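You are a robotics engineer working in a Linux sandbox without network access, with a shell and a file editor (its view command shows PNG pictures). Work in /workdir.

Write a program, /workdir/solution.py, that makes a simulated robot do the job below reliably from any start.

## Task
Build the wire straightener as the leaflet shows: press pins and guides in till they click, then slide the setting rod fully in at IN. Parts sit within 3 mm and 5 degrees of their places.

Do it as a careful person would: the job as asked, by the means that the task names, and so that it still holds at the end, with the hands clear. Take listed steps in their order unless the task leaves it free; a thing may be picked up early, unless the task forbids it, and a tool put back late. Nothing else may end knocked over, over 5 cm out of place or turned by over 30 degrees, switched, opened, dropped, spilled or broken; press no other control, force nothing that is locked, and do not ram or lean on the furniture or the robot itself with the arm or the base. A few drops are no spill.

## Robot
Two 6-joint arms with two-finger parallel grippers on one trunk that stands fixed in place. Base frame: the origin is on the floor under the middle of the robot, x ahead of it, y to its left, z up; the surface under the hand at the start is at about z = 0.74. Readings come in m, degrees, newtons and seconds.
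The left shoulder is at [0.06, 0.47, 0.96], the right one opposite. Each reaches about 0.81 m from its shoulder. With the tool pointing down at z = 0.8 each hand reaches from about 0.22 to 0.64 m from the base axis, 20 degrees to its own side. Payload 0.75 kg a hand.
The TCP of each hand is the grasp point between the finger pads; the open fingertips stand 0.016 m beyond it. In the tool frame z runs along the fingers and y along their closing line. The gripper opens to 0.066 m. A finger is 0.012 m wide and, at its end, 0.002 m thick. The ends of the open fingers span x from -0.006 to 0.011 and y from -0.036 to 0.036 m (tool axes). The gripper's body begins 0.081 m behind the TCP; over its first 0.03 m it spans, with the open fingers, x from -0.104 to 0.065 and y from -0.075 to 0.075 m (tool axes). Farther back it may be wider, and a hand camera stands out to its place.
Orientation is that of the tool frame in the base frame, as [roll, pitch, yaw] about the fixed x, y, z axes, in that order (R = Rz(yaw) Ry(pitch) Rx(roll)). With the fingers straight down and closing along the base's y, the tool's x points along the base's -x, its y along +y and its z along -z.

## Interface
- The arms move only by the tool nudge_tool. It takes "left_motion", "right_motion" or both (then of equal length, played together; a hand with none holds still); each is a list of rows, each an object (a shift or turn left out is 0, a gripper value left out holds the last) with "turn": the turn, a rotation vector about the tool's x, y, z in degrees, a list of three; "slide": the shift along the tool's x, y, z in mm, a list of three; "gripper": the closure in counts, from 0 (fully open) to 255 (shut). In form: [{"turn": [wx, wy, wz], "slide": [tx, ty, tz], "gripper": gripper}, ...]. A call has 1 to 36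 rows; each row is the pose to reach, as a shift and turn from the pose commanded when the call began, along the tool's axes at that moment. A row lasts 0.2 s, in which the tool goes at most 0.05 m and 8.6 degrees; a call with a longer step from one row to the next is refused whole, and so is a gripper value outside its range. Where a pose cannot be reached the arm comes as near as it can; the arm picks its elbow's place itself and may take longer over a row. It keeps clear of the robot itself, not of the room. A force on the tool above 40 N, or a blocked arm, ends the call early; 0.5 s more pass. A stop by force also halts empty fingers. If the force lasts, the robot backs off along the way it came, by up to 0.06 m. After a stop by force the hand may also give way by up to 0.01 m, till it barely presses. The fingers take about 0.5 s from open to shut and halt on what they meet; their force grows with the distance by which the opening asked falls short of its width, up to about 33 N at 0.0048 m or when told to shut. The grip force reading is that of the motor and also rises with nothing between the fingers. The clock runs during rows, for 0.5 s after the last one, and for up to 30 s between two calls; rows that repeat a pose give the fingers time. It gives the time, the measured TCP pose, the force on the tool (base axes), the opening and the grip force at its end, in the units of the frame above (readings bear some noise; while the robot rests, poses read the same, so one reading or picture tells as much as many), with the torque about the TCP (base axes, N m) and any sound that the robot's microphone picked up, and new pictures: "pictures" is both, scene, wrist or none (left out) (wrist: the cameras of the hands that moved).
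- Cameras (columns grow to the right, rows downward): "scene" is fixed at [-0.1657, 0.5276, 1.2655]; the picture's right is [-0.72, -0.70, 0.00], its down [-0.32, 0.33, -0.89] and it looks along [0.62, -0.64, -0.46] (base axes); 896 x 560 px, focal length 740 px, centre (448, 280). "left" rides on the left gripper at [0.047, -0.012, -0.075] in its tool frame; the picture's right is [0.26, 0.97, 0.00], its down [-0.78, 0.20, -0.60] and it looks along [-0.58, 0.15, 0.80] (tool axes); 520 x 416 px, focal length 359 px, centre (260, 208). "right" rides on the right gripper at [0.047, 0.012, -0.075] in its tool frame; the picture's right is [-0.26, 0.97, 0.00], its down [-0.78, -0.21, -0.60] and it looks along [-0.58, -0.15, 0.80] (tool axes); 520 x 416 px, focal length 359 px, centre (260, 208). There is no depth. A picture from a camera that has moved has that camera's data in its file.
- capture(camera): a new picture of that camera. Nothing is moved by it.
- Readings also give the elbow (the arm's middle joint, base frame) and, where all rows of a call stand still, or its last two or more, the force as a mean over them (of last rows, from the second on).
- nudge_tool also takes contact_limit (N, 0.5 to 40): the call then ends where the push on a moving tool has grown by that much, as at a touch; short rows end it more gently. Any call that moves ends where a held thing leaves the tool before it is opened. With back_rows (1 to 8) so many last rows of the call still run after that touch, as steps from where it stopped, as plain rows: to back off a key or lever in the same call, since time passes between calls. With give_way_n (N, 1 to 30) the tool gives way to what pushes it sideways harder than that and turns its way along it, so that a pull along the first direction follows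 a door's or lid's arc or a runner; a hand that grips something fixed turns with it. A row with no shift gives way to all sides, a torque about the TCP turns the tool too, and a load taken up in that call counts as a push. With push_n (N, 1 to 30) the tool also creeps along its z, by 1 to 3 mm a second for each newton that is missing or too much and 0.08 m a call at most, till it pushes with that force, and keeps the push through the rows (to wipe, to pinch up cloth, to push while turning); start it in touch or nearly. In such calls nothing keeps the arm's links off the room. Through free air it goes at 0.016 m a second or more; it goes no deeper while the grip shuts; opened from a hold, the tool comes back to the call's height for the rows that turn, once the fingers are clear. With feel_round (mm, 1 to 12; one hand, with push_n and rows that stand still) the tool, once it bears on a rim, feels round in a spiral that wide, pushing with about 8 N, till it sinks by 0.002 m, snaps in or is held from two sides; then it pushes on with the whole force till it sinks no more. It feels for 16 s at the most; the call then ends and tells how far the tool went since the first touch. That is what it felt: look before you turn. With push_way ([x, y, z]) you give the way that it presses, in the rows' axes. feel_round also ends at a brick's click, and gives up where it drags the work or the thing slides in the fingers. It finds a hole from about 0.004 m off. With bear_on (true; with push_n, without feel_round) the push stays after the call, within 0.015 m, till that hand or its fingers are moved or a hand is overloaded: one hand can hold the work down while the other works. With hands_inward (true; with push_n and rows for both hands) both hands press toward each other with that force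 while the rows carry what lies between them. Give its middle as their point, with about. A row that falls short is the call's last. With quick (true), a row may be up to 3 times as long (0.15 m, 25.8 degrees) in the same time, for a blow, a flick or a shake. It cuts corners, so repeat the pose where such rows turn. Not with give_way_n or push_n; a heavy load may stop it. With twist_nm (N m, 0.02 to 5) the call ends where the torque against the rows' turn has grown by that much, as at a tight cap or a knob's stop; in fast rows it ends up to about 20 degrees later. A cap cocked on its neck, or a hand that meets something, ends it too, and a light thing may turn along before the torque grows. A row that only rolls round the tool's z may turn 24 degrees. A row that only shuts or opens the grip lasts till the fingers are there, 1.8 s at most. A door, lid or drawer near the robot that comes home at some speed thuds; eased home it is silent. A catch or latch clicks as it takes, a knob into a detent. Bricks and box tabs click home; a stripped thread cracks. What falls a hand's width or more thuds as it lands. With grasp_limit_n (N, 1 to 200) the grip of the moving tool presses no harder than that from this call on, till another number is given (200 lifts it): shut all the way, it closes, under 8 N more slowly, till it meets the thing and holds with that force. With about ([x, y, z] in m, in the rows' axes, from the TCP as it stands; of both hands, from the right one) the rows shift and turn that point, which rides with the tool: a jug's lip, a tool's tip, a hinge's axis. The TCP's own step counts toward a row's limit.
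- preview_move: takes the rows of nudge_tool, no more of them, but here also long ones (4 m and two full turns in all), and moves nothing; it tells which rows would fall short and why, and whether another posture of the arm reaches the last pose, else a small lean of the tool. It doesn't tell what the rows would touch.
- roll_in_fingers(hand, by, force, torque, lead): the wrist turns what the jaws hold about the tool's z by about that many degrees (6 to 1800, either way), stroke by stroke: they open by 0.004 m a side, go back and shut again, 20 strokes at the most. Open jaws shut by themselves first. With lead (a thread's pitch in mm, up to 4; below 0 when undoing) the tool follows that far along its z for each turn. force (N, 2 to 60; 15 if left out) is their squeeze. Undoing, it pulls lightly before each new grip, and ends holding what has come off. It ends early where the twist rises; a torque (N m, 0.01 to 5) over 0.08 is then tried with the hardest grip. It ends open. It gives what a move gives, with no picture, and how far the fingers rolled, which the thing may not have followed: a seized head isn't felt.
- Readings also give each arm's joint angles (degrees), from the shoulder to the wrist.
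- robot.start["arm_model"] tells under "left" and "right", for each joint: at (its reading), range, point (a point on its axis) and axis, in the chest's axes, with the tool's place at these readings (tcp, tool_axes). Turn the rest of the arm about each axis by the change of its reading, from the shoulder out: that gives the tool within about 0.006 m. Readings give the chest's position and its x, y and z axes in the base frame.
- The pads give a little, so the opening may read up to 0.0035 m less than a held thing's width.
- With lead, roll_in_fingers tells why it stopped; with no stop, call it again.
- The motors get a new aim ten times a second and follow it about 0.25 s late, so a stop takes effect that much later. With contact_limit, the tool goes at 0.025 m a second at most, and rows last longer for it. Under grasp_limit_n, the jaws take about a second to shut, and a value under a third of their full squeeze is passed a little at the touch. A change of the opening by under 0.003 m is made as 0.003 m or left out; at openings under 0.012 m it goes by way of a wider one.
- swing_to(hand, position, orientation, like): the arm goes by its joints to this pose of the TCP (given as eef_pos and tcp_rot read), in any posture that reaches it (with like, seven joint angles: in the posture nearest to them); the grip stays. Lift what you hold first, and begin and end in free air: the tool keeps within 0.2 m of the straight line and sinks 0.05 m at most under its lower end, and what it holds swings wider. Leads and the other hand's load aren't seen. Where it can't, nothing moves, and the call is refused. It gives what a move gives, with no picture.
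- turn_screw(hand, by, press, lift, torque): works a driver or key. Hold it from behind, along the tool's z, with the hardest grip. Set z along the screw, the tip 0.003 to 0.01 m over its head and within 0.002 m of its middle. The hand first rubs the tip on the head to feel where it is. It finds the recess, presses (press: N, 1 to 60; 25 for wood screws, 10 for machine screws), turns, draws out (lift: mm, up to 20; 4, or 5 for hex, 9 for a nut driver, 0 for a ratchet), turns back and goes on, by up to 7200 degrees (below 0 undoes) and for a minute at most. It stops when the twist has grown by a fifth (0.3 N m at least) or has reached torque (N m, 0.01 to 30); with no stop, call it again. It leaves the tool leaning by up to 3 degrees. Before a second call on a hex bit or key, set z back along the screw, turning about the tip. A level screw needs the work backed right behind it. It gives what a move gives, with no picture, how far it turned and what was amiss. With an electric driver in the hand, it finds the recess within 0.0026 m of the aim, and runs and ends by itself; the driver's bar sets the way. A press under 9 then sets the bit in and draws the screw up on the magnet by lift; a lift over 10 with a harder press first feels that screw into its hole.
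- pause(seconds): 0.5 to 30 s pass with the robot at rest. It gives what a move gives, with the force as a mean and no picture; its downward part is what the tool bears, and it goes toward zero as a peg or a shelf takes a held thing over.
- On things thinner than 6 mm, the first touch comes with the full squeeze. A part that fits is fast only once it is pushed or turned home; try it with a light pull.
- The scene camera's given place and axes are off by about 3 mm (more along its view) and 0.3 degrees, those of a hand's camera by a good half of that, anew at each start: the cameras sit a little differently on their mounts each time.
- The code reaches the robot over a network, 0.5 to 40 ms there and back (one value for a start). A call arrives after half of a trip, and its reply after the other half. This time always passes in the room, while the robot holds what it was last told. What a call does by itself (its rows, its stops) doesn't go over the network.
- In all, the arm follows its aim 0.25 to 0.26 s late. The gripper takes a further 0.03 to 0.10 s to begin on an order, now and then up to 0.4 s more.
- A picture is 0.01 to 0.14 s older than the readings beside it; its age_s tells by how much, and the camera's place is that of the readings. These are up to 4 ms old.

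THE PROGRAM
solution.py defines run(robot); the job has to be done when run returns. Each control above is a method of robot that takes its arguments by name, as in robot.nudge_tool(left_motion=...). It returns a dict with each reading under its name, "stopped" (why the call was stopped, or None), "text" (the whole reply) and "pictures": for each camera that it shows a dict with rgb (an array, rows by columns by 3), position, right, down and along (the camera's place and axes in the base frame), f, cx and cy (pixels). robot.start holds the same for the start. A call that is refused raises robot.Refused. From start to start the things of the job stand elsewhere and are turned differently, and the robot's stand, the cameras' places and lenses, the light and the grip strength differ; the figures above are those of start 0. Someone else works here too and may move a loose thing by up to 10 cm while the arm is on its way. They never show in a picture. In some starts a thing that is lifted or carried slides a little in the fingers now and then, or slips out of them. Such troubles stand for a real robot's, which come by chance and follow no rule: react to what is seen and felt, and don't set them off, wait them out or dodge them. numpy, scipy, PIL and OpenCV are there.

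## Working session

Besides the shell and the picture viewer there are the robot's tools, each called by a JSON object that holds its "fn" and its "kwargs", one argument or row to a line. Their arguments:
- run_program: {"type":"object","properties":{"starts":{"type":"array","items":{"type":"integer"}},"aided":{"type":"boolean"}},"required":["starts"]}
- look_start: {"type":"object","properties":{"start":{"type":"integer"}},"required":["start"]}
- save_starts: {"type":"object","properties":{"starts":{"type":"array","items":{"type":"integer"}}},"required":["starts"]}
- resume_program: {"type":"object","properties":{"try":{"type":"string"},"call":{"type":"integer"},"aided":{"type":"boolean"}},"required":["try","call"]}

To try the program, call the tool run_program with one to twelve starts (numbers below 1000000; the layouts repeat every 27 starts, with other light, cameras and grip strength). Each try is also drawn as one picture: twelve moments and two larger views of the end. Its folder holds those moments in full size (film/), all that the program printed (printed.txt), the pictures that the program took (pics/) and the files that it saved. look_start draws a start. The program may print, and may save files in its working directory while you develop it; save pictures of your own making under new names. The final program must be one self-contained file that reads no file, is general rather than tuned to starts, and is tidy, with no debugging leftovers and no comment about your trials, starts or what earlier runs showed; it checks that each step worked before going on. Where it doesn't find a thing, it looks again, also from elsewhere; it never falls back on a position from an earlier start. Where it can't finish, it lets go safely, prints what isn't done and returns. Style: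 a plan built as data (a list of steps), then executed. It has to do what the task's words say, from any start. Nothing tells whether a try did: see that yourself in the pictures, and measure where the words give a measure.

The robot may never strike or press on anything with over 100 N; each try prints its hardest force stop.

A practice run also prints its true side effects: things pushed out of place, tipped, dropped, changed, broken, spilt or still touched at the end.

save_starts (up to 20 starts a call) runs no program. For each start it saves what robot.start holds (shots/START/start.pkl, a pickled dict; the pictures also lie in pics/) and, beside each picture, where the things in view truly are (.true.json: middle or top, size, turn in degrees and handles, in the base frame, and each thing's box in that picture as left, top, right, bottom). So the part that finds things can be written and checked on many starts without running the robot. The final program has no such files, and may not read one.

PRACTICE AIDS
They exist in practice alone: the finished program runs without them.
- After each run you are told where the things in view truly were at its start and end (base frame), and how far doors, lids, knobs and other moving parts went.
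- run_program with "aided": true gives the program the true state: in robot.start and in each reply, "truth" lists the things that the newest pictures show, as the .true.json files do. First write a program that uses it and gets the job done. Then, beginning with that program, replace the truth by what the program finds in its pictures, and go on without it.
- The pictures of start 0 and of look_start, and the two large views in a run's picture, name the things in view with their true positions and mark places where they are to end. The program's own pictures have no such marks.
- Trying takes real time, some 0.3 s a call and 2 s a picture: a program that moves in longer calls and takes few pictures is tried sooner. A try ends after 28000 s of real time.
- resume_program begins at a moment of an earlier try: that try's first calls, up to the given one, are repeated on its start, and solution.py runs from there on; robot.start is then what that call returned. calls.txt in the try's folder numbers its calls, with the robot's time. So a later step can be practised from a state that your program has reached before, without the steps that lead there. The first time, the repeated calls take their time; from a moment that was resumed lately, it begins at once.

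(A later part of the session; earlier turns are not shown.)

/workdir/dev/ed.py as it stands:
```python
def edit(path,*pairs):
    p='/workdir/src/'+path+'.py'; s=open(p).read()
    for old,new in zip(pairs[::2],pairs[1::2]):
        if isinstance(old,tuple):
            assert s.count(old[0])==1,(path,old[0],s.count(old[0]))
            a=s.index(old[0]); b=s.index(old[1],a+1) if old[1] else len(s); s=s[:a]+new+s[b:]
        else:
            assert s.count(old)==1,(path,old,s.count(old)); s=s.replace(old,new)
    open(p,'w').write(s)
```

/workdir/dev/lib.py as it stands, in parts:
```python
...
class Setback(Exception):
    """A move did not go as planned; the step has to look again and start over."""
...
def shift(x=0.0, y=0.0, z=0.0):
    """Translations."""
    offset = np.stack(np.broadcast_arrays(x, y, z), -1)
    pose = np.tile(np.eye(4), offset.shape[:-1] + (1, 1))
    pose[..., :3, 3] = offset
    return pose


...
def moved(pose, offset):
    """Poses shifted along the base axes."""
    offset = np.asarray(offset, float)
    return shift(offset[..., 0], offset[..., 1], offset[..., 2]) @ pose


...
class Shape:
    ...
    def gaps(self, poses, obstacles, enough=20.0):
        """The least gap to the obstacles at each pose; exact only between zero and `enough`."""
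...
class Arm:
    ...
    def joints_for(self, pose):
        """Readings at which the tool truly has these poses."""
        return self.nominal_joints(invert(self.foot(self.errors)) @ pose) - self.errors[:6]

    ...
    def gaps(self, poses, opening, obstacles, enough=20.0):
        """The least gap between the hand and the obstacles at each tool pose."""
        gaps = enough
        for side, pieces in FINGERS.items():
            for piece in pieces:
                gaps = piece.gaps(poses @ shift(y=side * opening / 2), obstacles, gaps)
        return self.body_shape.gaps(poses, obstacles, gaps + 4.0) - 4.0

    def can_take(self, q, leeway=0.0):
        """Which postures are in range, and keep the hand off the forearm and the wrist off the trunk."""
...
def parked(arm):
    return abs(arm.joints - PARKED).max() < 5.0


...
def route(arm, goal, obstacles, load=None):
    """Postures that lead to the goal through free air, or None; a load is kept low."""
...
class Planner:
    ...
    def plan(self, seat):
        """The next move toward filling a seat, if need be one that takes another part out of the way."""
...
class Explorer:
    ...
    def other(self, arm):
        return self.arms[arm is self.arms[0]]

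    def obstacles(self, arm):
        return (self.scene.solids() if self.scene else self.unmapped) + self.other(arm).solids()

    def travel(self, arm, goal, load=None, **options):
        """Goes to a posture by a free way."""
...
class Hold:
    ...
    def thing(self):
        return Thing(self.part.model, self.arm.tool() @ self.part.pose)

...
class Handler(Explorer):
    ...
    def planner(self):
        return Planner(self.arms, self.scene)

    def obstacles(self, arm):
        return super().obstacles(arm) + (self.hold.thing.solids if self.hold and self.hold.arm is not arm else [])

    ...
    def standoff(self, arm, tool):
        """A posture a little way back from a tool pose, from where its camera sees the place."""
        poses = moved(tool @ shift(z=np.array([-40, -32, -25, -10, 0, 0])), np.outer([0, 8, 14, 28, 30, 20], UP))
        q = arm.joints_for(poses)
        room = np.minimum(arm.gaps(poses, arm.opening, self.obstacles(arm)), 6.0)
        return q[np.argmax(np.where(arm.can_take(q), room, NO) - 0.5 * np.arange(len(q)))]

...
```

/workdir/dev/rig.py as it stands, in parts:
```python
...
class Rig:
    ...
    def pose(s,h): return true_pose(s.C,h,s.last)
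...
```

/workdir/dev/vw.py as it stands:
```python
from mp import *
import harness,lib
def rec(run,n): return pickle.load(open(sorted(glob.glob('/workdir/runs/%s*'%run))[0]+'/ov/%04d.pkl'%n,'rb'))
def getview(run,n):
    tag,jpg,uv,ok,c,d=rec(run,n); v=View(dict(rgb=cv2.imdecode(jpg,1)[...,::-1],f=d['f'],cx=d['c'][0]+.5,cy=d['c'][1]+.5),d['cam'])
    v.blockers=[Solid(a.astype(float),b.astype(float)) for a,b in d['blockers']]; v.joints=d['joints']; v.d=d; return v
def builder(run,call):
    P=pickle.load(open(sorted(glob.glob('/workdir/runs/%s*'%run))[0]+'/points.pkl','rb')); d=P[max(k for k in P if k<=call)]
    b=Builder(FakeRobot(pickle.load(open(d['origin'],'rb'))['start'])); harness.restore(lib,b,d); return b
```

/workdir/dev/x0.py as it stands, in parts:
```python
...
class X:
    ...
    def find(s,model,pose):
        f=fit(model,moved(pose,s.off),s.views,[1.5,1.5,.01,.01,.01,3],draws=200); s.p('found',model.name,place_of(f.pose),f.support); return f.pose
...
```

```bash
cd /workdir/dev; export OMP_NUM_THREADS=1; grep -n -v "track\|settle\|aim\|sink\|bear\|#" ../runs/027_start1060/log.txt | tail -60 | cut -c1-200; cat ../src/b_arm.py | sed -n 1,185p
```

```text
1134:HAUL roller left [553.4 141.6 762. ] -89.20 -> [525.8 127.3 762. ] -71.65 worth 6.5 tilt 5
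1135:  bed [-0.3  0.8  0.2 -0.1  0.2 -0.2] 0.70 371
1142:  gripped 33.1 of 34.0 from 44.0 [ 1.1  1.1 -0.3]
1143:    drag [-6.1 -2.3 -0. ] [-4.8 -1.2  0. ] [21.7, -5.6, -4.3] [ 1.4 -0.2  0.6 -2.7  0.5  0.1] -1.1
1144:    drag [-4.2 -2.5 -0. ] [-6.1 -1.7  0. ] [16.7, -0.9, -1.2] [ 1.6 -0.   0.2 -3.7  0.4 -0.2] -1.0
1145:    drag [-5.3 -4.7 -0. ] [-6.9 -2.2  0. ] [18.0, 0.1, -2.0] [ 2.1  0.1  0.  -4.4  0.6 -0.2] -0.9
1146:    drag [-2.6 -4.6 -0. ] [-8.  -3.1  0. ] [6.3, 7.0, 2.2] [ 2.4  0.2 -0.1 -5.7  0.   0. ] -0.9
1147:    drag [-5.1 -5.7 -0. ] [-8.5 -4.1  0. ] [21.5, 1.6, -0.5] [ 2.9  0.1 -0.1 -6.7  0.5  0. ] -0.7
1148:    drag [-0.9 -3.9 -0. ] [-9.5 -5.2  0. ] [3.5, 13.4, 3.7] [ 2.9  0.1 -0.1 -7.7 -0.2 -0.3] -0.3
1149:    drag [-3.7 -4.2 -0. ] [-9.7 -6.   0. ] [21.1, 4.8, -0.9] [ 3.2 -0.1  0.4 -8.  -0.1 -0.5] -0.8
1150:    drag [ 3.7  5.7 -0. ] [-10.4  -6.8   0. ] [13.6, 8.1, -1.7] [ 2.5  0.2 -0.3 -9.7  0.2 -0. ] -0.9
1151:    drag [ 2.6  7.1 -0. ] [-9.7 -5.7  0. ] [20.1, 1.1, -1.6] [ 2.  -0.   0.3 -8.5  0.1  0.1] -1.0
1152:  refind bed [-3.2 -4.2 -0.5  0.1 -0.  -7.7] 0.70 1734
1153:  hauled [523.2 120.9 762. ] -73.35
1154:POINT c833 t1350 ('guide', 16) done 15
1155:MOVE guide left [355.4 307.4 762.2] [369.1 383.3 769.4] worth 17.0 tilt 31 t 1350
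1156:  refit guide [-0.2 -0.1 -2.1] 0.75 67
1158:SETBACK Setback the guide lies otherwise than thought
1159:  refind bed [-0.2 -0.3 -0.1  0.  -0.   0. ] 0.67 1772
1160:  bed [-0.2  0.3  0.1  0.3  0.2  0.1] 0.74 580
1162:  bed [-0.4  0.   0.7 -0.1 -0.2 -0.2] 0.70 588
1164:  bed [ 0.5 -0.2 -0.2  0.2 -0.  -0.2] 0.71 605
1166:  CHECK guide [-2.8  1.1  3.1] 0.25 125 3
1170:  ASTRAY [-14.9   1.7   4.9] 0.73 48
1174:REVIEW missing [0, 0, 0, 0, 0] bed [522.8 121.  762. ] -73.31
1175:POINT c843 t1386 ('guide', 16) done 15
1176:MOVE guide left [355.2 307.3 760.2] [399.1 373.3 769.4] worth 14.5 tilt 50 t 1386
1177:SETBACK Setback no free way for the left arm
1178:  refind bed [ 0.1  0.4 -0.2  0.1 -0.1  0.1] 0.71 1791
1179:  bed [-0.1 -0.4 -0.   0.2 -0.   0.1] 0.71 574
1181:  bed [-0.4  0.3  0.6 -0.   0.1 -0.2] 0.73 624
1183:  bed [-0.1  0.1 -0.2  0.2 -0.1 -0. ] 0.72 595
1185:  CHECK guide [1.1 0.8 4.4] 0.30 197 3
1189:  ASTRAY [-0.5  1.6 37.5] 0.48 153
1193:REVIEW missing [0, 0, 0, 0, 0] bed [523.3 121.  762. ] -73.25
1194:POINT c852 t1415 ('guide', 16) done 15
1195:MOVE guide left [355.2 307.3 760.2] [419.1 383.3 769.4] worth 11.8 tilt 50 t 1415
1196:SETBACK Setback no free way for the left arm
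1197:  refind bed [ 0.1 -0.1 -0.4  0.  -0.1 -0. ] 0.71 1795
1198:  bed [-0.4 -0.3 -0.3  0.2  0.   0. ] 0.72 575
1200:  bed [-0.2  0.3  0.8  0.1  0.1 -0.1] 0.73 624
1202:  bed [ 0.6 -0.2  0.3  0.1 -0.3 -0.1] 0.73 596
1204:  CHECK guide [1.1 0.5 5.2] 0.33 197 3
1208:  ASTRAY [-3.   1.1 22.2] 0.43 177
1212:REVIEW missing [0, 0, 0, 0, 0] bed [523.1 120.9 762. ] -73.28
1213:POINT c861 t1448 ('guide', 16) done 15
1214:MOVE guide left [355.2 307.3 760.2] [419.1 383.3 769.4] worth 9.1 tilt 50 t 1448
1215:SETBACK Setback no free way for the left arm
1216:  refind bed [-0.2 -0.2 -0.2  0.1 -0.1  0. ] 0.71 1793
1217:  bed [-0.1 -0.3 -0.1  0.3 -0.   0.1] 0.73 574
1219:  bed [-0.4  0.2  0.6  0.   0.1 -0.1] 0.72 624
1221:  bed [ 0.1  0.3 -0.2  0.2 -0.2 -0.1] 0.73 594
1223:  CHECK guide [0.8 0.9 4.1] 0.30 197 3
1227:  ASTRAY [-0.1  2.  40.1] 0.44 152
1231:REVIEW missing [0, 0, 0, 0, 0] bed [522.9 121.  762. ] -73.23
1232:POINT c869 t1480 ('guide', 16) done 15
1233:MOVE guide left [355.2 307.3 760.2] [399.1 373.3 769.4] worth 6.5 tilt 50 t 1480
1234:SETBACK Setback no free way for the left arm
1235:GAVE UP
1236:END cpu 214 sim 1486 calls 871 rss 433


# ------------------------------------------------------------------ the arms

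OPEN = 66.0
JOINT_RANGE = np.array([[-60, 110], [-60, 68], [24, 150], [-125, 125], [14, 118], [-170, 170]])
ERROR_SPREAD = np.array([0.6, 0.8, 0.8, 2.5, 2.5, 2.5,       # joint zeros
                         5.0, 5.0, 5.0, 0.5, 0.5, 0.5,       # the arm's foot
                         1.6, 1.6, 1.6, 0.25, 0.25, 0.25])   # the camera's mount
BENCH_MIDDLE = shift(480.0, 0.0, BENCH)
TRUNK = box((-200, 183), (-700, 700), (600, 858))   # the robot keeps its arms out of here

# Sections of a finger from its tip back: z, lowest and highest x, inner and outer y.
FINGER = np.array([[16, -2, 8.5, 0, 2.5], [0, -7, 11.5, 0.5, 9], [-35, -22, 19, 2.5, 25],
                   [-50, -31, 28, 3, 29], [-76, -31, 28, 3, 29]])


def finger_piece(side, zs):
    """A stretch of one finger of the shut hand."""
    x0, x1, y0, y1 = (np.interp(np.negative(zs), -FINGER[:, 0], FINGER[:, k]) for k in range(1, 5))
    points = np.array([np.stack([x, side * y, zs], -1)
                       for x, y in ((x0, y0), (x1, y0), (x0, y1), (x1, y1), ((x0 + x1) / 2, y1))])
    return Shape(points.reshape(-1, 3), [Solid(points[:4, [0, len(zs) // 2, -1]].reshape(-1, 3))])


FINGERS = {side: [finger_piece(side, zs) for zs in ((16, 12, 8, 4, 0, -6, -13), (-13, -22, -35, -50, -62, -76))]
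           for side in (1, -1)}


def read_pose(reply, hand):
    pose = shift(*(1000.0 * np.array(reply[hand + "_eef_pos"])))
    pose[:3, :3] = Rotation.from_euler("xyz", reply[hand + "_tcp_rot"], degrees=True).as_matrix()
    return pose


def given_camera(picture):
    pose = shift(*(1000.0 * np.array(picture["position"])))
    axes = np.stack([picture["right"], picture["down"], picture["along"]], -1)
    pose[:3, :3] = Rotation.from_matrix(axes).as_matrix()
    return pose


def lattice(xs, ys, zs):
    return np.stack(combinations(xs, ys, zs), -1).astype(float)


class Arm:
    """Kinematics and shape of one arm, with the errors that calibration finds."""

    def __init__(self, hand, start):
        self.hand = hand
        self.sign = 1 if hand == "right" else -1
        model = start["arm_model"][hand]
        points = 1000.0 * np.array(model["point"])
        self.shoulder = points[1] + 1000.0 * np.array(start["chest position"])
        upper = points[3] - points[1]
        self.upper = length(upper)
        self.crook = angle_between(upper, UP) - model["at"][1]
        self.fore = length(points[5] - points[3])
        self.reach = length(1000.0 * np.array(model["tcp"]) - points[5])
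        self.mount = invert(read_pose(start, hand)) @ given_camera(start["pictures"][hand])
        self.errors = np.zeros(18)
        near, far = sorted([-2 * self.sign, 30 * self.sign])
        self.body = [box((-35, 26), (-76, 76), (-112, -74)),
                     Solid([[x, y, z] for y in (near, far) for x, z in
                            ((20, -82), (20, -90), (51, -71), (65, -84), (50, -98))]),
                     Solid([[x, y, z] for y in (-25, 25) for x, z in
                            ((-35, -105), (-35, -130), (-94, -87), (-110, -116), (-70, -137))]),
                     box((-42, 25), (-25, 25), (-200, -112))]
        self.body_shape = Shape(np.vstack([lattice((-35, 26), np.linspace(-76, 76, 9), (-74, -112)),
                                           lattice((-94, -65), (-25, -8, 8, 25), (-87,)),
                                           lattice((51,), np.linspace(near, far, 3), (-71,)),
                                           *[solid.corners for solid in self.body[1:3]]]), self.body[:3])
        self.joints = np.zeros(6)
        self.command = np.zeros(6)
        self.reckoned = np.inf   # over how many calls the command has been reckoned since it was last known
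        self.opening = OPEN

    def frames(self, q):
        """Frames of the upper arm, the forearm and the tool for joint angles."""
        waist = shift(*self.shoulder) @ turn(Z, self.sign * q[..., 0])
        upper = waist @ turn(Y, q[..., 1] + self.crook)
        fore = upper @ shift(z=self.upper) @ turn(Y, q[..., 2] - self.crook)
        wrist = fore @ shift(z=self.fore) @ turn(Z, self.sign * q[..., 3]) @ turn(Y, q[..., 4])
        return upper, fore, wrist @ turn(Z, self.sign * q[..., 5]) @ shift(z=self.reach)

    def nominal(self, q):
        """The tool pose that the robot reads at these joint angles."""
        return self.frames(q)[2]

    def nominal_joints(self, pose):
        """Joint angles for poses as the robot reads them; NaN where out of reach."""
        wrist = place_of(pose) - self.reach * pose[..., :3, Z] - self.shoulder
        cosine = ((wrist ** 2).sum(-1) - self.upper ** 2 - self.fore ** 2) / (2 * self.upper * self.fore)
        bend = np.arccos(np.where(abs(cosine) <= 1, cosine, np.nan))
        lean = np.degrees(np.arctan2(length(wrist[..., :2]), wrist[..., 2])
                          - np.arctan2(self.fore * np.sin(bend), self.upper + self.fore * cosine))
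        bend = np.degrees(bend)
        rest = invert(turn(Z, heading(wrist)) @ turn(Y, lean + bend)) @ pose
        return np.stack([self.sign * heading(wrist), lean - self.crook, bend + self.crook,
                         self.sign * heading(rest[..., :3, Z]),
                         np.degrees(np.arccos(np.clip(rest[..., 2, 2], -1, 1))),
                         self.sign * np.degrees(np.arctan2(rest[..., 2, 1], -rest[..., 2, 0]))], -1)

    @staticmethod
    def foot(errors):
        return BENCH_MIDDLE @ twist(errors[..., 6:12]) @ invert(BENCH_MIDDLE)

    def tool(self, q=None, errors=None):
        """Where the tool truly is at these readings."""
        q = self.joints if q is None else q
        errors = self.errors if errors is None else errors
        return self.foot(errors) @ self.nominal(q + errors[..., :6])

    def camera(self, q=None, errors=None):
        errors = self.errors if errors is None else errors
        return self.tool(q, errors) @ self.lens(errors)

    def lens(self, errors=None):
        """The camera's pose in the tool frame."""
        return self.mount @ twist((self.errors if errors is None else errors)[..., 12:])

    def joints_for(self, pose):
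        """Readings at which the tool truly has these poses."""
        return self.nominal_joints(invert(self.foot(self.errors)) @ pose) - self.errors[:6]

    @staticmethod
    def leeway(q):
        """Degrees left to the nearest end of the working range; negative beyond it."""
        room = np.minimum(q - JOINT_RANGE[:, 0], JOINT_RANGE[:, 1] - q).min(-1)
        return np.nan_to_num(room, nan=-99.0)

    def jacobian(self, q):  #DBG
        """Tool motion (mm and degrees, base axes) per degree of each joint."""  #DBG
        poses = self.tool(q + 0.01 * np.vstack([np.zeros(6), np.eye(6)]))  #DBG
        turns = untwist(poses[1:] @ invert(poses[0]))[:, 3:]  #DBG
        return np.hstack([place_of(poses[1:]) - place_of(poses[0]), turns]).T / 0.01  #DBG
  #DBG
    def point(self, point):
        """Where a point of the tool frame is now."""
        return carry(self.tool(), point[None])[0]

    def speeds(self, point):
        """How far each joint moves a point of the tool frame per degree."""
        places = carry(self.tool(self.joints + 0.01 * np.vstack([np.zeros(6), np.eye(6)])), point[None])[:, 0]
        return (places[1:] - places[0]).T / 0.01

    def fingers(self, opening):
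        """The fingers as solids in the tool frame."""
        return [solid.at(shift(y=side * opening / 2))
                for side, pieces in FINGERS.items() for piece in pieces for solid in piece.solids]

    def gaps(self, poses, opening, obstacles, enough=20.0):
        """The least gap between the hand and the obstacles at each tool pose."""
        gaps = enough
        for side, pieces in FINGERS.items():
            for piece in pieces:
                gaps = piece.gaps(poses @ shift(y=side * opening / 2), obstacles, gaps)
        return self.body_shape.gaps(poses, obstacles, gaps + 4.0) - 4.0

    def can_take(self, q, leeway=0.0):
        """Which postures are in range, and keep the hand off the forearm and the wrist off the trunk."""
        fine = self.leeway(q) >= leeway
        _, fore, tool = self.frames(q[fine])
        corners = carry(invert(fore) @ tool, self.body[2].corners)
        fine[fine] = (((length(corners[..., :2]) > 50) | (corners[..., Z] > self.fore + 20)).all(-1)
                      & (TRUNK.distance(place_of(tool) - self.reach * tool[:, :3, Z]) > 30.0))
        return fine

    def forearm(self, q):
        """Points on the axes of the forearm and the wrist."""
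        _, fore, tool = self.frames(q + self.errors[:6])
        return np.concatenate([carry(fore, np.outer([0.4, 0.7, 1.0], self.fore * UP)),
                               carry(tool, -140.0 * UP[None])], -2)

    def solids(self, q=None):
        """The whole arm as solids in the base frame."""
        q = self.joints if q is None else q
        upper, fore, _ = self.frames(q + self.errors[:6])
        tool = self.tool(q)
        return ([solid.at(tool) for solid in self.fingers(self.opening) + self.body]
                + [LINK.at(upper), LINK.at(fore)])


LINK = box((-45, 45), (-45, 45), (-30, 335))
```

```bash
cd /workdir/dev; export OMP_NUM_THREADS=1; cat > q1.py <<'E'
from vw import *
np.set_printoptions(precision=1,suppress=True,linewidth=200)
b=builder('027_start1060',843); t=time.time()
m=b.planner.plan(GUIDES[1]); print(m.worth,m.arm.hand,m.thing.pose,m.width,b.planner.least,b.planner.margin,time.time()-t)
arm=m.arm; tool=m.thing.pose@m.approach; print(tool, arm.joints_for(tool)); arm.opening=min(OPEN,m.width+24)
b.other(arm).joints=PARKED.copy()
poses = moved(tool @ shift(z=np.array([-40, -32, -25, -10, 0, 0])), np.outer([0, 8, 14, 28, 30, 20], UP))
q=arm.joints_for(poses); obs=b.obstacles(arm)
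print(q,arm.can_take(q),arm.gaps(poses,arm.opening,obs)); print('from',arm.joints,b.standoff(arm,tool))
for g in q: print(route(arm,g,obs))
arm.joints=PARKED.copy()
for g in q: print(route(arm,g,obs))
E
python q1.py
```

```text
14.45742581977924 left [[  0.1   0.4  -0.9 355.2]
 [  0.   -0.9  -0.4 307.3]
 [ -1.    0.   -0.1 760.2]
 [  0.    0.    0.    1. ]] 17.6 -inf 1.5 2.0508615970611572
[[  0.6   0.4   0.7 347.2]
 [  0.3  -0.9   0.3 303.6]
 [  0.8   0.   -0.6 768.3]
 [  0.    0.    0.    1. ]] [ 57.7  30.1 136.2 -88.9  49.5 -15.6]
[[ 64.1  24.2 137.8 -79.4  51.9 -20.9]
 [ 62.8  23.6 137.8 -80.1  51.6 -21.7]
 [ 61.7  23.3 137.8 -80.8  51.3 -22.2]
 [ 59.3  22.5 137.6 -82.2  50.7 -23.7]
 [ 57.7  23.5 137.3 -84.2  50.1 -22.8]
 [ 57.7  25.7 137.  -85.8  49.8 -20.3]] [ True  True  True  True  True  True] [-22.7 -17.2 -12.4  -2.    5.    5. ]
from [ 42.9 -10.1 144.4  -8.2  24.5  77. ] [ 57.7  23.5 137.3 -84.2  50.1 -22.8]
[[ 43.2 -31.6 135.2  -5.5  55.1  73.9]
 [ 43.3 -34.7 131.3  -8.2  24.5  77. ]
 [ 69.4 -10.9 140.8 -79.4  51.9 -20.9]
 [ 57.6  -8.4 146.1 -67.3  56.8 -50.7]
 [ 64.1  24.2 137.8 -79.4  51.9 -20.9]]
[[ 43.2 -31.6 135.2  -5.5  55.1  73.9]
 [ 43.3 -34.7 131.3  -8.2  24.5  77. ]
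 [ 68.1 -11.3 140.5 -80.1  51.6 -21.7]
 [ 56.2  -8.9 145.8 -67.6  56.3 -52. ]
 [ 62.8  23.6 137.8 -80.1  51.6 -21.7]]
[[ 43.2 -31.6 135.2  -5.5  55.1  73.9]
 [ 43.3 -34.7 131.3  -8.2  24.5  77. ]
 [ 66.9 -11.5 140.3 -80.8  51.3 -22.2]
 [ 55.   -9.  145.6 -68.   55.7 -52.8]
 [ 61.7  23.3 137.8 -80.8  51.3 -22.2]]
None
None
None
[[ 64.1  24.2 137.8 -79.4  51.9 -20.9]]
[[ 62.8  23.6 137.8 -80.1  51.6 -21.7]]
[[ 61.7  23.3 137.8 -80.8  51.3 -22.2]]
[[ 59.3  22.5 137.6 -82.2  50.7 -23.7]]
[[ 57.7  23.5 137.3 -84.2  50.1 -22.8]]
[[ 57.7  25.7 137.  -85.8  49.8 -20.3]]
```

```bash
cd /workdir/dev; export OMP_NUM_THREADS=1; python - <<'E'
from ed import edit
edit('g_survey','''        if path is None:
            raise Setback("no free way for the %s arm" % arm.hand)
        return self.rig.follow''','''        if path is None and (parked(arm) or goal is PARKED):
            raise Setback("no free way for the %s arm" % arm.hand)
        if path is None:
            self.travel(arm, PARKED, load)
            return self.travel(arm, goal, load, **options)
        return self.rig.follow''')
E
f=../runs/027_start1069/log.txt; n=$(grep -n "MOVE rod" $f | head -1 | cut -d: -f1); tail -n +$n $f | grep -v "^      #" | cut -c1-190 | head -130
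```

```text
MOVE rod left [392.5  80.8 769.8] final worth 19.0 tilt 14 t 1750
  refit rod [ 0.2  0.7 -0. ] 0.77 112
    track [-0.1 -1.   1.1] [-0.1 -0.1 -0.   0.2  0.  -0.2] [-0.6, 0.0, 2.3]
    track [ 1.9 -0.5  1.7] [-0.  -0.1 -0.3  0.   0.4  0.2] [-4.1, 3.9, 1.9]
    track [1.1 0.5 0.2] [ 0.1 -0.1 -0.3  0.1  0.3  0. ] [-3.8, 4.4, 2.2]
    settle [1.1 0.5 0.2]
  gripped 11.4 of 13.0 from 33.0 [1.1 0.5 0.2]
  gauge [-0.9 -0.   1.3  0.1  0.9  0.6] 0.76 0.76 36
  gauge [-0.1  0.1  0.2 -0.1  1.  -0.3] 0.62 0.62 37
  post across 2.72 shown 1.00 at 290 room 45 of 90
  bed [-1.   2.8  0.2  0.1 -0.4 -0.3] 0.58 204
  post across 1.64 shown 1.00 at 290 room 35 of 92
  bed [ 2.4 -1.2 -0.8  0.8 -0.5  1.1] 0.70 263
  gauge [-0.2 -0.5 -3.   0.2 -0.5  0.9] 0.66 0.66 87
  ROD [213.4  15.5   1.6] tip [-35.5  -4.8  14.8] handle [-213.4    0.3   17. ] bed [525.   -8.1] -68.31 [-0.8, -0.4, 2.2]
    track [ 0.3 -1.3  0.7] [-0.2 -0.  -0.   0.3 -0.  -0.3] [-3.8, 1.8, 3.2]
  bed [-1.7 -1.2 -0.3  0.5 -0.2 -0.2] 0.71 258
  gauge [-0.4 -0.4 -3.  -0.1  1.9 -0.4] 0.76 0.76 94
  ROD [202.6   6.5   2.3] tip [-24.7   0.1  -5.5] handle [-202.6   -1.6    2.1] bed [523.3  -7. ] -68.51 [-3.8, 1.8, 3.2]
    track [-0.7  1.3  0.8] [-0.2 -0.1  0.   0.3  0.3 -0.2] [-4.4, 2.1, 2.5]
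  bed [ 0.1  0.4 -0.8  0.8 -0.2 -0.1] 0.71 269
  gauge [ 0.2 -0.8 -1.4 -0.   0.6 -0.1] 0.78 0.78 97
  ROD [191.7   1.1   0.5] tip [-13.7   0.3  -0.9] handle [-191.7   -0.4    0.6] bed [523.7  -6.9] -68.61 [-4.4, 2.1, 2.5]
    track [ 0.4  0.3 -1.1] [-0.1  0.  -0.2  0.3  0.4 -0.4] [-5.1, 2.2, 2.9]
  bed [ 0.1 -0.1 -0.5  0.8 -0.2 -0.1] 0.70 269
  gauge [-3.7  0.1 -0.7 -0.1  0.7 -0.2] 0.81 0.81 103
  ROD [181.3   2.6   0.9] tip [-3.3  2.5  0.6] handle [-181.3    0.2    2.5] bed [523.7  -7.1] -68.67 [-5.1, 2.2, 2.9]
    settle [-2.8  2.5  0.1]
    settle [-2.5 -0.6 -1.2]
    settle [-1.3 -0.1 -0.5]
    settle [-0.1 -0.6 -0.1]
    track [ 0.2  2.1 -2.5] [ 0.1  0.2 -0.1  0.2  0.1  0.1] [-4.8, 3.5, 1.7]
    track [ 1.5  0.3 -0.5] [ 0.3  0.2 -0.2 -0.2  0.   0.7] [-6.2, 4.0, 4.1]
      [heard: pop]
    track [-2.3 -0.  -0.7] [ 0.1  0.3  0.1  0.3 -0.1  0.2] [-5.0, 2.6, 2.5]
  bed [ 0.3 -0.  -0.6  0.7 -0.2 -0. ] 0.68 267
  gauge [ 0.9 -1.6 -1.8 -0.2  0.6 -0.7] 0.83 0.83 99
  ROD [167.4   0.3   0.9] tip [10.6 -0.2  0. ] handle [-167.4   -1.7    2.6] bed [523.7  -7.3] -68.69 [-5.0, 2.6, 2.5]
  bed [ 0.   0.  -0.8  0.7 -0.2 -0. ] 0.68 267
  ROD [167.4   0.3   0.9] tip [10.6 -0.2  0. ] handle [-167.4   -1.8    2.6] bed [523.8  -7.3] -68.71 [-5.0, 2.6, 2.5]
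      [heard: snap]
    track [-1.1  1.2 -2.1] [ 0.2  0.4  0.1  0.2 -0.3  0.5] [-9.5, 6.2, 13.0]
    track [-0.1  2.3 -2.4] [ 0.4  0.5  0.1 -0.  -0.2  1.2] [-8.8, 7.1, 12.8]
  bed [-0.3 -0.1 -0.9  0.6 -0.1  0. ] 0.64 260
  ROD [135.6   3.5   0.8] tip [42.4  0.1  3.7] handle [-135.6    2.5    2.4] bed [523.5  -7. ] -68.67 [-8.8, 7.1, 12.8]
    track [-0.6  2.3 -2.1] [ 0.5  0.5  0.2  0.1 -0.2  1.5] [-9.6, 8.0, 16.3]
    track [ 7.5  2.6 -4.2] [ 1.   0.5 -0.1  0.5 -0.8  1.8] [-17.6, 16.6, 23.6]
  bed [ 0.5 -0.4 -0.4  0.5 -0.1 -0.1] 0.62 259
  ROD [112.3   2.7   0.9] tip [65.6  2.6 -0.8] handle [-112.3    2.9    2.1] bed [523.3  -7.7] -68.74 [-17.6, 16.6, 23.6]
    track [-6.5 -2.2 -0.7] [ 0.6  0.5  0.1  0.5 -0.6  0.9] [-7.3, 6.2, 11.4]
    track [-1.5 -0.5 -1.8] [ 0.6  0.5 -0.   0.3 -0.4  0.9] [-12.7, 10.7, 17.7]
  bed [-0.3 -0.  -0.5  0.7 -0.1  0. ] 0.61 261
  ROD [79.1  2.9  0.4] tip [98.9  0.   3.6] handle [-79.1  -0.4   2.2] bed [523.2  -7.4] -68.71 [-12.7, 10.7, 17.7]
    track [ 4.6  0.5 -3.5] [ 0.8  0.5 -0.4  0.3 -0.8  0.9] [-19.6, 17.9, 23.1]
    track [ 2.6  2.2 -2.9] [ 1.   0.5 -0.3  0.4 -0.8  1. ] [-18.6, 18.8, 19.4]
  bed [ 0.9  1.3 -0.2  0.5 -0.1 -1.1] 0.62 254
  ROD [51.2  1.7  1.2] tip [126.8   2.    0.8] handle [-51.2  -1.8   2.1] bed [524.8  -7.8] -69.76 [-18.6, 18.8, 19.4]
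    track [-0.7 -1.1 -1.9] [ 0.9  0.5 -0.3  0.6 -0.8  0.4] [-17.4, 17.2, 17.5]
    track [ 1.5 -0.5 -2.6] [ 1.   0.5 -0.4  0.6 -0.8  0.3] [-18.8, 17.9, 18.1]
  bed [ 0.3  0.3  0.5  0.4 -0.1 -0.5] 0.62 244
  ROD [44.3  2.2  0.8] tip [133.6   0.5   1.1] handle [-44.3  -1.9   2.1] bed [525.1  -8. ] -70.27 [-18.8, 17.9, 18.1]
  bed [-3.  -0.3  0.7 -0.6  0.  -0.1] 0.61 517
  bed [ 2.5  0.3  0.4  0.6 -0.1 -0. ] 0.61 250
  CHECK rod [49.2  0.6  0.8] 0.44 175 2
SETBACK Missing [473.  134.8 769.2]
  refind bed [ 3.   0.1  0.5  0.3 -0.   0. ] 0.56 1851
  bed [ 0.3  0.1  0.6  0.8 -0.  -0.3] 0.60 675
  bed [-0.5 -0.8  1.4  0.5  0.3  0.4] 0.61 597
  bed [-0.2  0.6  1.3  0.  -0.2  0.1] 0.57 584
  CHECK rod [41.3  2.4  2.4] 0.39 170 3
  ASTRAY [45.5  1.1  4.9] 0.64 168
REVIEW missing [0, 0, 0, 0, 0] bed [525.   -8.2 762. ] -70.37
POINT c1178 t1854 ('rod', 17) done 17
  bed [-0.4 -0.  -1.3  0.  -0.2 -0.4] 0.67 217
    track [-0.1  0.6 -0.9] [ 0.   0.1 -0.1  0.1  0.2 -0.3] [-3.4, 1.6, 0.6]
    track [-2.6  0.9 -1.7] [ 0.1  0.4 -0.1  0.3  0.3 -0.3] [-3.6, 2.1, 3.2]
    track [-0.   0.3 -0.7] [ 0.1  0.4 -0.2 -0.   0.3 -0.2] [-4.5, 2.1, 4.3]
    track [-1.2  5.9 -2.6] [ 0.5  0.4 -0.1  0.1  0.4 -0.1] [-3.8, 4.6, 3.7]
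  PUSH 4.4 1.7 of 45.5 5.61
    track [-1.8  7.6 -3.6] [ 1.   0.5 -0.  -0.1  0.4  0.2] [-2.1, 3.8, 2.2]
  PUSH 8.7 5.2 of 45.5 4.28
    track [ 0.3  9.1 -5.4] [ 1.   0.5 -0.2 -0.1  0.5  0.1] [-4.2, 8.2, 4.6]
  PUSH 13.1 6.7 of 45.5 9.13
  bed [-0.2 -0.2 -1.1 -0.1 -0.3  0. ] 0.71 212
  bed [-0.7 -0.   1.1 -0.2  0.1  0.3] 0.63 624
  CHECK rod [45.4  2.1  2.1] 0.46 90 2
SETBACK Missing [476.5 129.5 769.6]
  refind bed [0.4 0.1 0.7 0.2 0.1 0.5] 0.53 1852
  bed [ 0.4  0.1  0.9  0.6 -0.1 -0.4] 0.60 673
  bed [-0.3 -0.6  1.2  0.5  0.3  0.3] 0.60 594
  bed [-0.4  0.6  1.8 -0.  -0.  -0. ] 0.56 575
  CHECK rod [29.7  2.2  2.9] 0.41 174 3
  ASTRAY [36.   2.5  3.5] 0.60 149
REVIEW missing [0, 0, 0, 0, 0] bed [524.8  -8.  762. ] -70.19
POINT c1210 t1913 ('rod', 17) done 17
  bed [-0.6 -0.1 -1.3  0.1 -0.3 -0.5] 0.67 216
    track [-2.9  1.2 -1.3] [ 0.   0.3  0.1  0.3  0.3 -0.4] [-4.3, 2.1, 3.2]
    track [-0.1  2.2 -2.6] [ 0.3  0.4 -0.   0.4  0.3 -0.5] [-6.7, 4.9, 6.5]
    track [ 0.6  4.1 -4.6] [ 0.8  0.5 -0.3  0.6  0.2 -0.4] [-7.9, 7.9, 6.3]
    track [ 0.7 10.  -3.6] [ 1.   0.4 -0.3  0.1  0.4  0.2] [-5.7, 7.1, 5.5]
  PUSH 4.4 -0.7 of 36.0 8.61
    track [ 0.9 10.7 -6.1] [ 1.   0.4 -0.4  0.1  0.5  0.2] [-5.1, 9.6, 3.9]
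  PUSH 8.8 1.3 of 36.0 10.76
  bed [-0.3 -0.5 -1.2 -0.1 -0.3 -0.3] 0.70 225
  bed [-0.3  0.5  1.2 -0.2  0.1  0.6] 0.62 621
  CHECK rod [40.8  2.   2.1] 0.45 89 2
SETBACK Missing [478.  125.7 769.5]
  refind bed [0.9 0.7 0.8 0.2 0.1 0.8] 0.55 1861
  bed [ 0.3  0.4  1.   0.7 -0.1 -0.5] 0.60 674
  bed [-0.6 -1.   1.3  0.5  0.4  0.3] 0.59 592
  bed [0.  0.2 1.6 0.1 0.1 0.1] 0.57 585
  CHECK rod [39.2  2.7  2.6] 0.41 173 3
  ASTRAY [42.3  1.2  4.7] 0.64 169
REVIEW missing [0, 0, 0, 0, 0] bed [524.9  -8.  762. ] -70.19
POINT c1240 t1972 ('rod', 17) done 17
  bed [-1.1 -0.1 -1.3  0.1 -0.2 -0.6] 0.68 208
    track [ 1.7  0.9 -0.9] [ 0.1  0.  -0.1 -0.   0.2  0.1] [-3.2, 1.4, -0.3]
    track [-1.5  0.7 -1.6] [ 0.1  0.2 -0.2 -0.1  0.1  0.3] [-3.3, 1.8, 2.6]
    track [-2.  -0.4  0.1] [ 0.   0.4 -0.2 -0.2  0.3  0.3] [-4.7, 0.7, 4.5]
    track [-1.2  6.5 -2.4] [ 0.5  0.3 -0.   0.   0.3 -0. ] [-3.6, 2.8, 4.1]
  PUSH 4.7 2.1 of 42.3 3.85
    track [-0.7  7.8 -4.6] [ 1.   0.3 -0.1 -0.2  0.3 -0. ] [-1.9, 3.4, 1.4]
  PUSH 9.4 4.4 of 42.3 3.84
      [heard: pop]
    track [ 0.2  8.5 -5.3] [ 1.   0.5 -0.2 -0.1  0.6  0.2] [-4.4, 9.3, 3.9]
  PUSH 14.1 8.0 of 42.3 10.24
      [heard: snap]
  bed [ 0.4 -0.2 -1.3 -0.2 -0.2 -0.1] 0.67 210
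  bed [-0.2  0.2  1.  -0.1  0.2  0.6] 0.62 613
  CHECK rod [23.5  1.5  1.7] 0.45 97 2Traceback (most recent call last):
  File "<stdin>", line 2, in <module>
  File "/workdir/dev/ed.py", line 8, in edit
    assert s.count(old)==1,(path,old,s.count(old)); s=s.replace(old,new)
           ^^^^^^^^^^^^^^^
AssertionError: ('g_survey', '        if path is None:\n            raise Setback("no free way for the %s arm" % arm.hand)\n        return self.rig.follow', 0)
```

```bash
cd /workdir/dev; export OMP_NUM_THREADS=1; python - <<'E'
from ed import edit
edit('k_eyes','''        if path is None:
            raise Setback("no free way for the %s arm" % arm.hand)
        return self.rig.follow''','''        if path is None and (parked(arm) or goal is PARKED):
            raise Setback("no free way for the %s arm" % arm.hand)
        if path is None:
            self.travel(arm, PARKED, load)
            return self.travel(arm, goal, load, **options)
        return self.rig.follow''')
E
cat > rs.py <<'E'
import glob,re,sys,numpy as np
for f in sorted(sum([glob.glob('/workdir/runs/%s_*/log.txt'%r) for r in sys.argv[1:]],[])):
    t=open(f).read(); i=t.find('MOVE rod')
    if i<0: continue
    s=''
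    for l in t[i:].split('\n'):
        if l.startswith('  ROD'):
            v=[float(x) for x in re.findall(r'-?\d+\.?\d*',l)]
            if v[0]<188: s+=' %d(%.1f,%.1f|%.0f)'%(v[0],v[7],v[8],np.linalg.norm(v[-3:])) if v[0]<175 else ' [tip %.1f %.1f]'%(v[4],v[5])
        elif 'heard' in l: s+=' '+l.split(':')[1].strip(' ]').upper()
        elif 'CHECK rod' in l: s+=' C'+re.sub(r'\s+',' ',l.split('rod')[1]).rsplit(' ',2)[0]
        elif l.startswith('SETBACK'): s+=' SB'
        elif l.startswith('MOVE'): s+=' M'+l.split()[2][0]+l.split('tilt')[1].split()[0]
    print(f.split('/')[-2].replace('start',''),s[:330])
E
python rs.py 020 021 022 023 025 027
```

```text
021_13  Ml18 [tip -0.8 0.7] 167(-1.9,0.5|7) 167(-1.9,0.5|7) 137(-0.8,1.3|7) 108(0.3,0.3|8) 76(-0.6,0.3|8) 47(-0.2,-0.2|12) 16(0.0,0.5|15) 13(-0.1,0.8|17) 0(0.1,0.7|23) C [0.1 0.3 0.1] 0.75
021_2  Ml18 [tip -0.5 0.2] 167(0.2,1.7|7) 167(0.2,1.7|7) 137(-1.4,-1.3|7) 108(-0.9,-1.1|9) 78(-0.8,-1.1|9) 49(-0.9,-0.7|10) 25(-0.3,-1.3|13) POP 17(-0.2,-0.7|21) 8(-1.4,-0.2|8) 1(-0.8,-0.3|17) 1(-0.6,-0.5|18) C [-0.2 0.4 0. ] 0.75 SNAP
021_25  Ml18 [tip -1.0 -1.2] 167(1.7,0.7|7) 167(2.0,0.7|7) 137(-1.7,-1.2|8) 108(-0.9,-1.2|8) 78(0.3,-1.2|9) 48(-0.7,-0.3|10) 21(0.5,-0.5|11) 12(0.9,-0.4|13) 0(0.8,-0.4|8) C [1.3 0.2 0.7] 0.71
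021_4  Mr20 THUD, THUD SB SB SB SB SB SB SB SB
021_5  Ml22 SB Ml18 [tip -1.2 -3.1] 173(2.0,1.3|10) [tip -0.6 1.6] 171(-2.6,-0.3|9) 171(-2.5,-0.3|9) 142(-0.1,1.1|10) 112(-0.0,-2.3|10) 82(0.1,-1.3|11) 54(0.2,-0.6|13) 23(-0.2,0.5|15) POP 13(0.6,0.3|28) -3(-0.2,0.5|17) C [-0.3 0.6 0.1] 0.66 SB SB SB SB
022_15  Ml18 [tip 1.8 0.9] 167(1.0,0.2|9) 167(1.0,0.2|9) 135(-0.8,-0.9|10) 104(-1.0,-0.4|11) 72(-0.1,-1.2|11) 42(0.0,0.0|12) C [39. 0.8 0.9] 0.69 C [-0.8 0.3 0.3] 0.71
022_18  Ml14 [tip 1.4 0.4] 169(0.1,-0.3|7) 169(0.2,-0.3|7) 136(-0.3,0.5|8) 104(-0.5,-0.5|8) 72(-0.8,-0.8|8) 42(-0.7,-0.0|9) C [37.8 0. 0.4] 0.69 C [-0.3 0.3 0.7] 0.68
022_19  Ml11 [tip -0.1 -0.5] [tip 5.0 1.6] [tip -0.8 -2.6] 171(-3.1,-5.3|14) [tip -0.2 -2.5] 172(-3.4,-4.6|18) [tip 3.3 0.3] [tip -1.6 -3.2] SB Ml0 [tip -2.4 -3.6] [tip -1.4 -2.9] [tip -1.7 -4.6] [tip -1.3 -2.6] [tip 0.5 -2.2] 165(0.3,-1.5|16) 165(0.3,-1.5|16) 133(0.3,-0.6|15) 102(-0.3,-0.8|13) 71(-1.0,-1.0|13) 42(0.6,-0.2|11) C [41.5 
022_21  Ml14 [tip -1.5 0.9] 166(0.4,-0.4|7) 166(0.4,-0.4|7) 135(0.5,-1.1|8) 104(-0.5,-1.1|8) 72(-0.7,-0.3|9) 44(-0.3,-0.7|19) C [45.8 0.3 2. ] 0.63 C [42.1 1.1 1.8] 0.63 C [47.2 1.6 3.1] 0.62 C [46.6 1.4 2.9] 0.62 48(-1.3,-1.6|9) 53(1.8,-4.6|25) 43(-0.1,-1.7|6) C [42.4 0.7 0.4] 0.76 C [0.9 0.6 0.5] 0.81
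022_22  Ml14 [tip -2.5 -0.5] 165(-0.3,-0.1|8) [tip -1.2 -1.9] 166(0.6,0.1|8) 166(0.6,0.1|8) 134(0.2,1.0|10) 104(-0.8,-1.5|10) 72(0.3,-0.8|11) 42(-0.9,-0.5|12) C [41.1 0.4 0.8] 0.74 C [1. 0.4 0.7] 0.74
022_23  Ml14 [tip -0.4 -0.4] 167(0.5,1.4|7) 167(0.0,1.4|7) 137(-0.5,-2.6|9) 105(0.1,-1.1|9) 74(-0.1,-0.1|10) 43(-0.0,-0.2|12) C [42.7 0.5 1. ] 0.76 C [-0.7 0.4 0.7] 0.71
022_24  Ml22 [tip 0.5 -0.1] 167(1.1,-0.6|8) 167(1.0,-0.6|8) 136(-0.2,-2.6|10) 104(-0.7,-1.2|11) 73(0.3,-1.5|11) 43(-0.2,-0.6|12) C [41.8 0.7 1. ] 0.72 C [0.6 0.3 0.6] 0.76
022_26  Ml0 [tip 2.2 2.9] 165(0.9,0.6|7) 165(0.9,0.6|7) 134(-1.1,-2.4|6) 101(-0.7,-1.4|7) 69(-0.0,-0.0|8) 43(0.3,-0.3|8) C [43.4 0.1 0.6] 0.69 C [-0. 0.7 0.8] 0.64
022_31  Ml18 [tip 0.0 0.3] 169(0.2,-0.1|7) 169(-0.0,-0.1|7) 138(-0.8,-1.0|9) 106(0.3,-1.4|9) 74(0.0,-0.9|10) 44(-0.2,0.1|13) C [43.1 1.1 1.1] 0.65 C [0.2 0.4 0.3] 0.81
023_110  Ml18 [tip -0.5 -3.0] 167(1.2,0.5|8) 167(1.1,0.5|8) 135(-0.5,-0.4|8) 103(0.2,-1.9|9) 74(0.3,-0.5|9) 43(-0.3,-0.1|12) C [44.1 0.4 0.5] 0.69 C [1. 0.6 0.8] 0.67
023_111  Ml14 [tip 2.2 3.3] 167(-0.5,-0.8|9) 167(-0.2,-0.8|9) 136(-1.6,-0.7|10) 103(0.2,1.3|10) 72(-0.6,-1.3|10) 45(-0.5,-1.0|13) C [43.7 0.2 0.9] 0.64 C [0.2 0.6 0.3] 0.57
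023_113  Ml22 [tip -0.5 1.0] 167(0.7,0.6|10) 167(0.5,0.6|10) 136(0.6,-0.2|7) 106(0.6,-1.8|11) 76(0.6,-0.8|11) 49(1.1,-1.0|16) 42(-0.2,0.9|10) C [42.6 0.4 0.5] 0.73 C [-0.9 0.7 0.3] 0.70
023_115  Ml11 [tip 1.0 -1.0] 166(-1.5,1.5|2) [tip -1.7 3.3] 166(-0.4,1.0|9) [tip 1.9 1.4] 166(-0.4,1.4|7) [tip -3.2 -0.4] 166(-0.7,1.7|9) 166(-0.5,1.7|9) 134(0.2,1.0|10) 102(0.1,0.2|9) 70(-0.0,-0.3|10) 43(0.5,-0.4|10) C [44.5 0.9 0.5] 0.63 C [1. 0.6 0.8] 0.58
023_116  Mr18 [tip 1.8 -6.0] 168(0.5,-1.7|7) 168(0.6,-1.7|7) 136(0.4,-1.2|4) 104(0.2,2.5|3) 69(-1.0,2.5|11) 42(-0.5,1.6|13) C [39.6 0.8 0.6] 0.72 C [-0.6 0.4 0.4] 0.71
023_125  Ml15 SB SB SB SB
023_128  Ml27 [tip -3.4 -1.0] 169(0.8,1.1|6) 169(0.7,1.1|6) 137(-0.1,-1.9|7) 106(0.2,-0.3|9) 74(0.5,-0.1|11) 44(0.8,-0.3|12) C [45.9 0.8 1.1] 0.69 C [1. 0.7 0. ] 0.76
025_1000  Ml0 [tip -1.2 -3.1] 168(-1.3,-2.3|17) 168(-1.5,-2.3|17) 136(-0.8,1.3|16) 104(0.3,0.1|5) 72(-0.3,-1.3|16) 44(-0.8,0.0|8) C [46.3 0.6 0.6] 0.67 C [-0.1 0.4 0.6] 0.71
025_1003  Ml14 [tip 1.2 0.5] 167(1.0,0.9|7) 167(1.2,0.9|7) 136(-0.9,-2.6|8) 104(-0.2,-0.4|9) 72(-0.9,-0.1|5) 42(-0.3,0.0|12) C [44.4 0.6 0.6] 0.66 C [0.2 0.3 0.3] 0.80
025_1005  Ml14 [tip 0.1 -0.4] 169(-0.3,0.5|8) 169(-0.2,0.5|8) 136(0.3,-0.3|10) 106(0.1,-0.6|10) 73(-0.3,-0.6|10) 61(1.0,-1.9|27) 38(-0.2,1.8|12) C [37.3 0.6 0.1] 0.67 C [0.8 0.7 0.4] 0.77
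025_1008  Ml14 [tip -0.1 -0.3] 164(-1.4,-0.9|8) 164(-1.3,-0.9|8) 133(-1.5,-0.2|7) 101(-0.7,0.1|9) 73(0.2,-2.0|16) 67(0.0,-2.7|25) 36(-1.4,1.8|13) C [36. 0.6 0.8] 0.76 C [-1.2 0.4 0.6] 0.69
025_1009  Ml14 [tip 2.1 2.4] 166(-0.2,1.6|9) 166(0.0,1.6|9) 134(0.1,1.1|11) 102(0.8,-0.9|12) 71(0.3,-1.0|13) 42(0.1,-0.1|13) C [40.6 0.5 1.1] 0.68 C [0.3 0.4 0.5] 0.77
025_1010  Ml18 [tip -0.2 1.2] 167(-1.4,-0.1|9) 167(-1.8,-0.1|9) 135(0.5,0.9|11) 102(0.4,-0.8|12) 71(-0.7,-0.5|6) 42(-0.8,-0.4|15) C [39.6 0.4 0.6] 0.73 C [-0.2 0.3 0.6] 0.73
025_1011  Ml14 [tip 2.3 2.1] 168(-1.5,0.4|7) 168(-1.1,0.4|7) 135(1.0,-0.6|8) 105(-0.1,-3.7|8) 73(-0.2,-0.9|11) 45(-0.2,-1.6|11) C [43.1 0.7 1. ] 0.68 C [2.4 1.1 0.5] 0.62 C [0.8 0.8 1.1] 0.61
025_1013  Ml18 [tip -0.1 -0.1] 168(-1.0,1.1|9) 168(-0.5,1.1|9) 135(-0.8,-0.5|11) 105(-1.1,-1.1|11) 73(0.6,-0.1|11) 45(-2.1,0.2|11) C [45.8 1.2 1.6] 0.69 C [-0.2 0.6 0.7] 0.74
025_1016  Ml14 [tip 0.3 -3.2] 168(0.4,-1.3|13) 167(0.6,-1.3|13) 136(-1.2,1.1|15) 103(0.4,0.6|12) 70(-0.4,0.6|12) 44(-0.6,0.2|9) C [45.4 0.4 0.3] 0.74 POP C [3.7 0.2 0.3] 0.26 SB C [2.2 0.4 1.1] 0.31 Mr7 [tip 6.9 11.2] 168(0.1,0.3|6) [tip -0.5 0.2] 168(0.7,0.2|10) 168(1.0,0.2|10) 138(1.6,-0.9|8) 106(2.2,-0.9|12) 73(1.1,0.4|15) SB SB C [59
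025_1018  Ml11 [tip -0.4 1.1] 167(-1.2,0.2|16) 167(-1.3,0.2|16) 136(1.2,1.3|14) 105(-0.3,0.2|12) 73(-0.1,0.2|12) 41(-0.1,0.4|13) C [42.3 0.9 0.5] 0.72 C [-0.1 0.1 0.8] 0.76
027_1055  Ml10 [tip -0.8 0.1] 166(0.2,0.7|9) 166(0.3,0.7|9) 134(-0.4,0.1|8) 104(-0.8,-1.7|8) 72(-0.1,-0.0|10) 45(0.8,-0.0|16) C [44.1 0.9 1.2] 0.67 C [0.1 0.4 0.3] 0.68
027_1056  Ml14 [tip -0.2 2.5] 168(0.5,0.0|8) 168(0.3,0.0|8) 136(-0.4,-0.9|10) 105(-0.6,-0.3|10) 73(-0.6,-0.5|5) 44(-1.6,-0.7|12) C [43.1 0.7 1.2] 0.69 C [0.8 0.3 0.2] 0.74
027_1068  Ml18 [tip 2.2 0.5] 168(0.0,-0.4|8) 168(-0.1,-0.4|8) 138(-0.2,-1.3|9) 106(-0.9,-1.1|10) 75(-1.1,-0.5|11) 44(0.0,-0.7|14) C [41.1 0.6 0.8] 0.68 C [-0. 0.7 0.6] 0.65
027_1069  Ml14 [tip 2.5 0.6] POP 167(-1.7,2.6|6) 167(-1.8,2.6|6) SNAP 135(2.5,2.4|17) 112(2.9,2.1|34) 79(-0.4,2.2|24) 51(-1.8,2.1|33) 44(-1.9,2.1|32) C [49.2 0.6 0.8] 0.44 SB C [41.3 2.4 2.4] 0.39 C [45.4 2.1 2.1] 0.46 SB C [29.7 2.2 2.9] 0.41 C [40.8 2. 2.1] 0.45 SB C [39.2 2.7 2.6] 0.41 POP SNAP C [23.5 1.5 1.7] 0.45 SB C [20.9 1.5 1.2
027_1073  Ml27 [tip -1.6 3.9] [tip 2.2 -1.5] [tip -0.6 -2.1] 168(0.6,1.9|8) 168(0.5,1.9|8) 136(0.1,-1.5|9) 104(-0.5,-0.9|9) 73(-0.3,-0.4|11) 43(0.0,-0.1|11) C [45.3 0.6 0.2] 0.61 C [-0.2 0.3 0.4] 0.73
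027_1075  Ml14 [tip 0.2 0.7] 167(0.5,-1.2|8) 167(0.3,-1.2|8) 135(-1.3,-0.3|9) 105(0.5,-0.8|10) 73(-1.3,-0.1|10) 41(-0.0,-1.0|12) C [40.5 0.4 1.2] 0.72 C [0.3 0.5 0.6] 0.72
027_1077  Ml22 [tip 0.0 3.3] 168(0.4,1.1|7) 169(0.4,1.1|7) 136(0.7,-1.1|10) 104(-0.2,-1.5|11) 73(0.1,-1.5|11) 42(-0.4,-0.7|12) C [40.1 0.3 0.8] 0.66 C [1.6 0.7 1. ] 0.69
```

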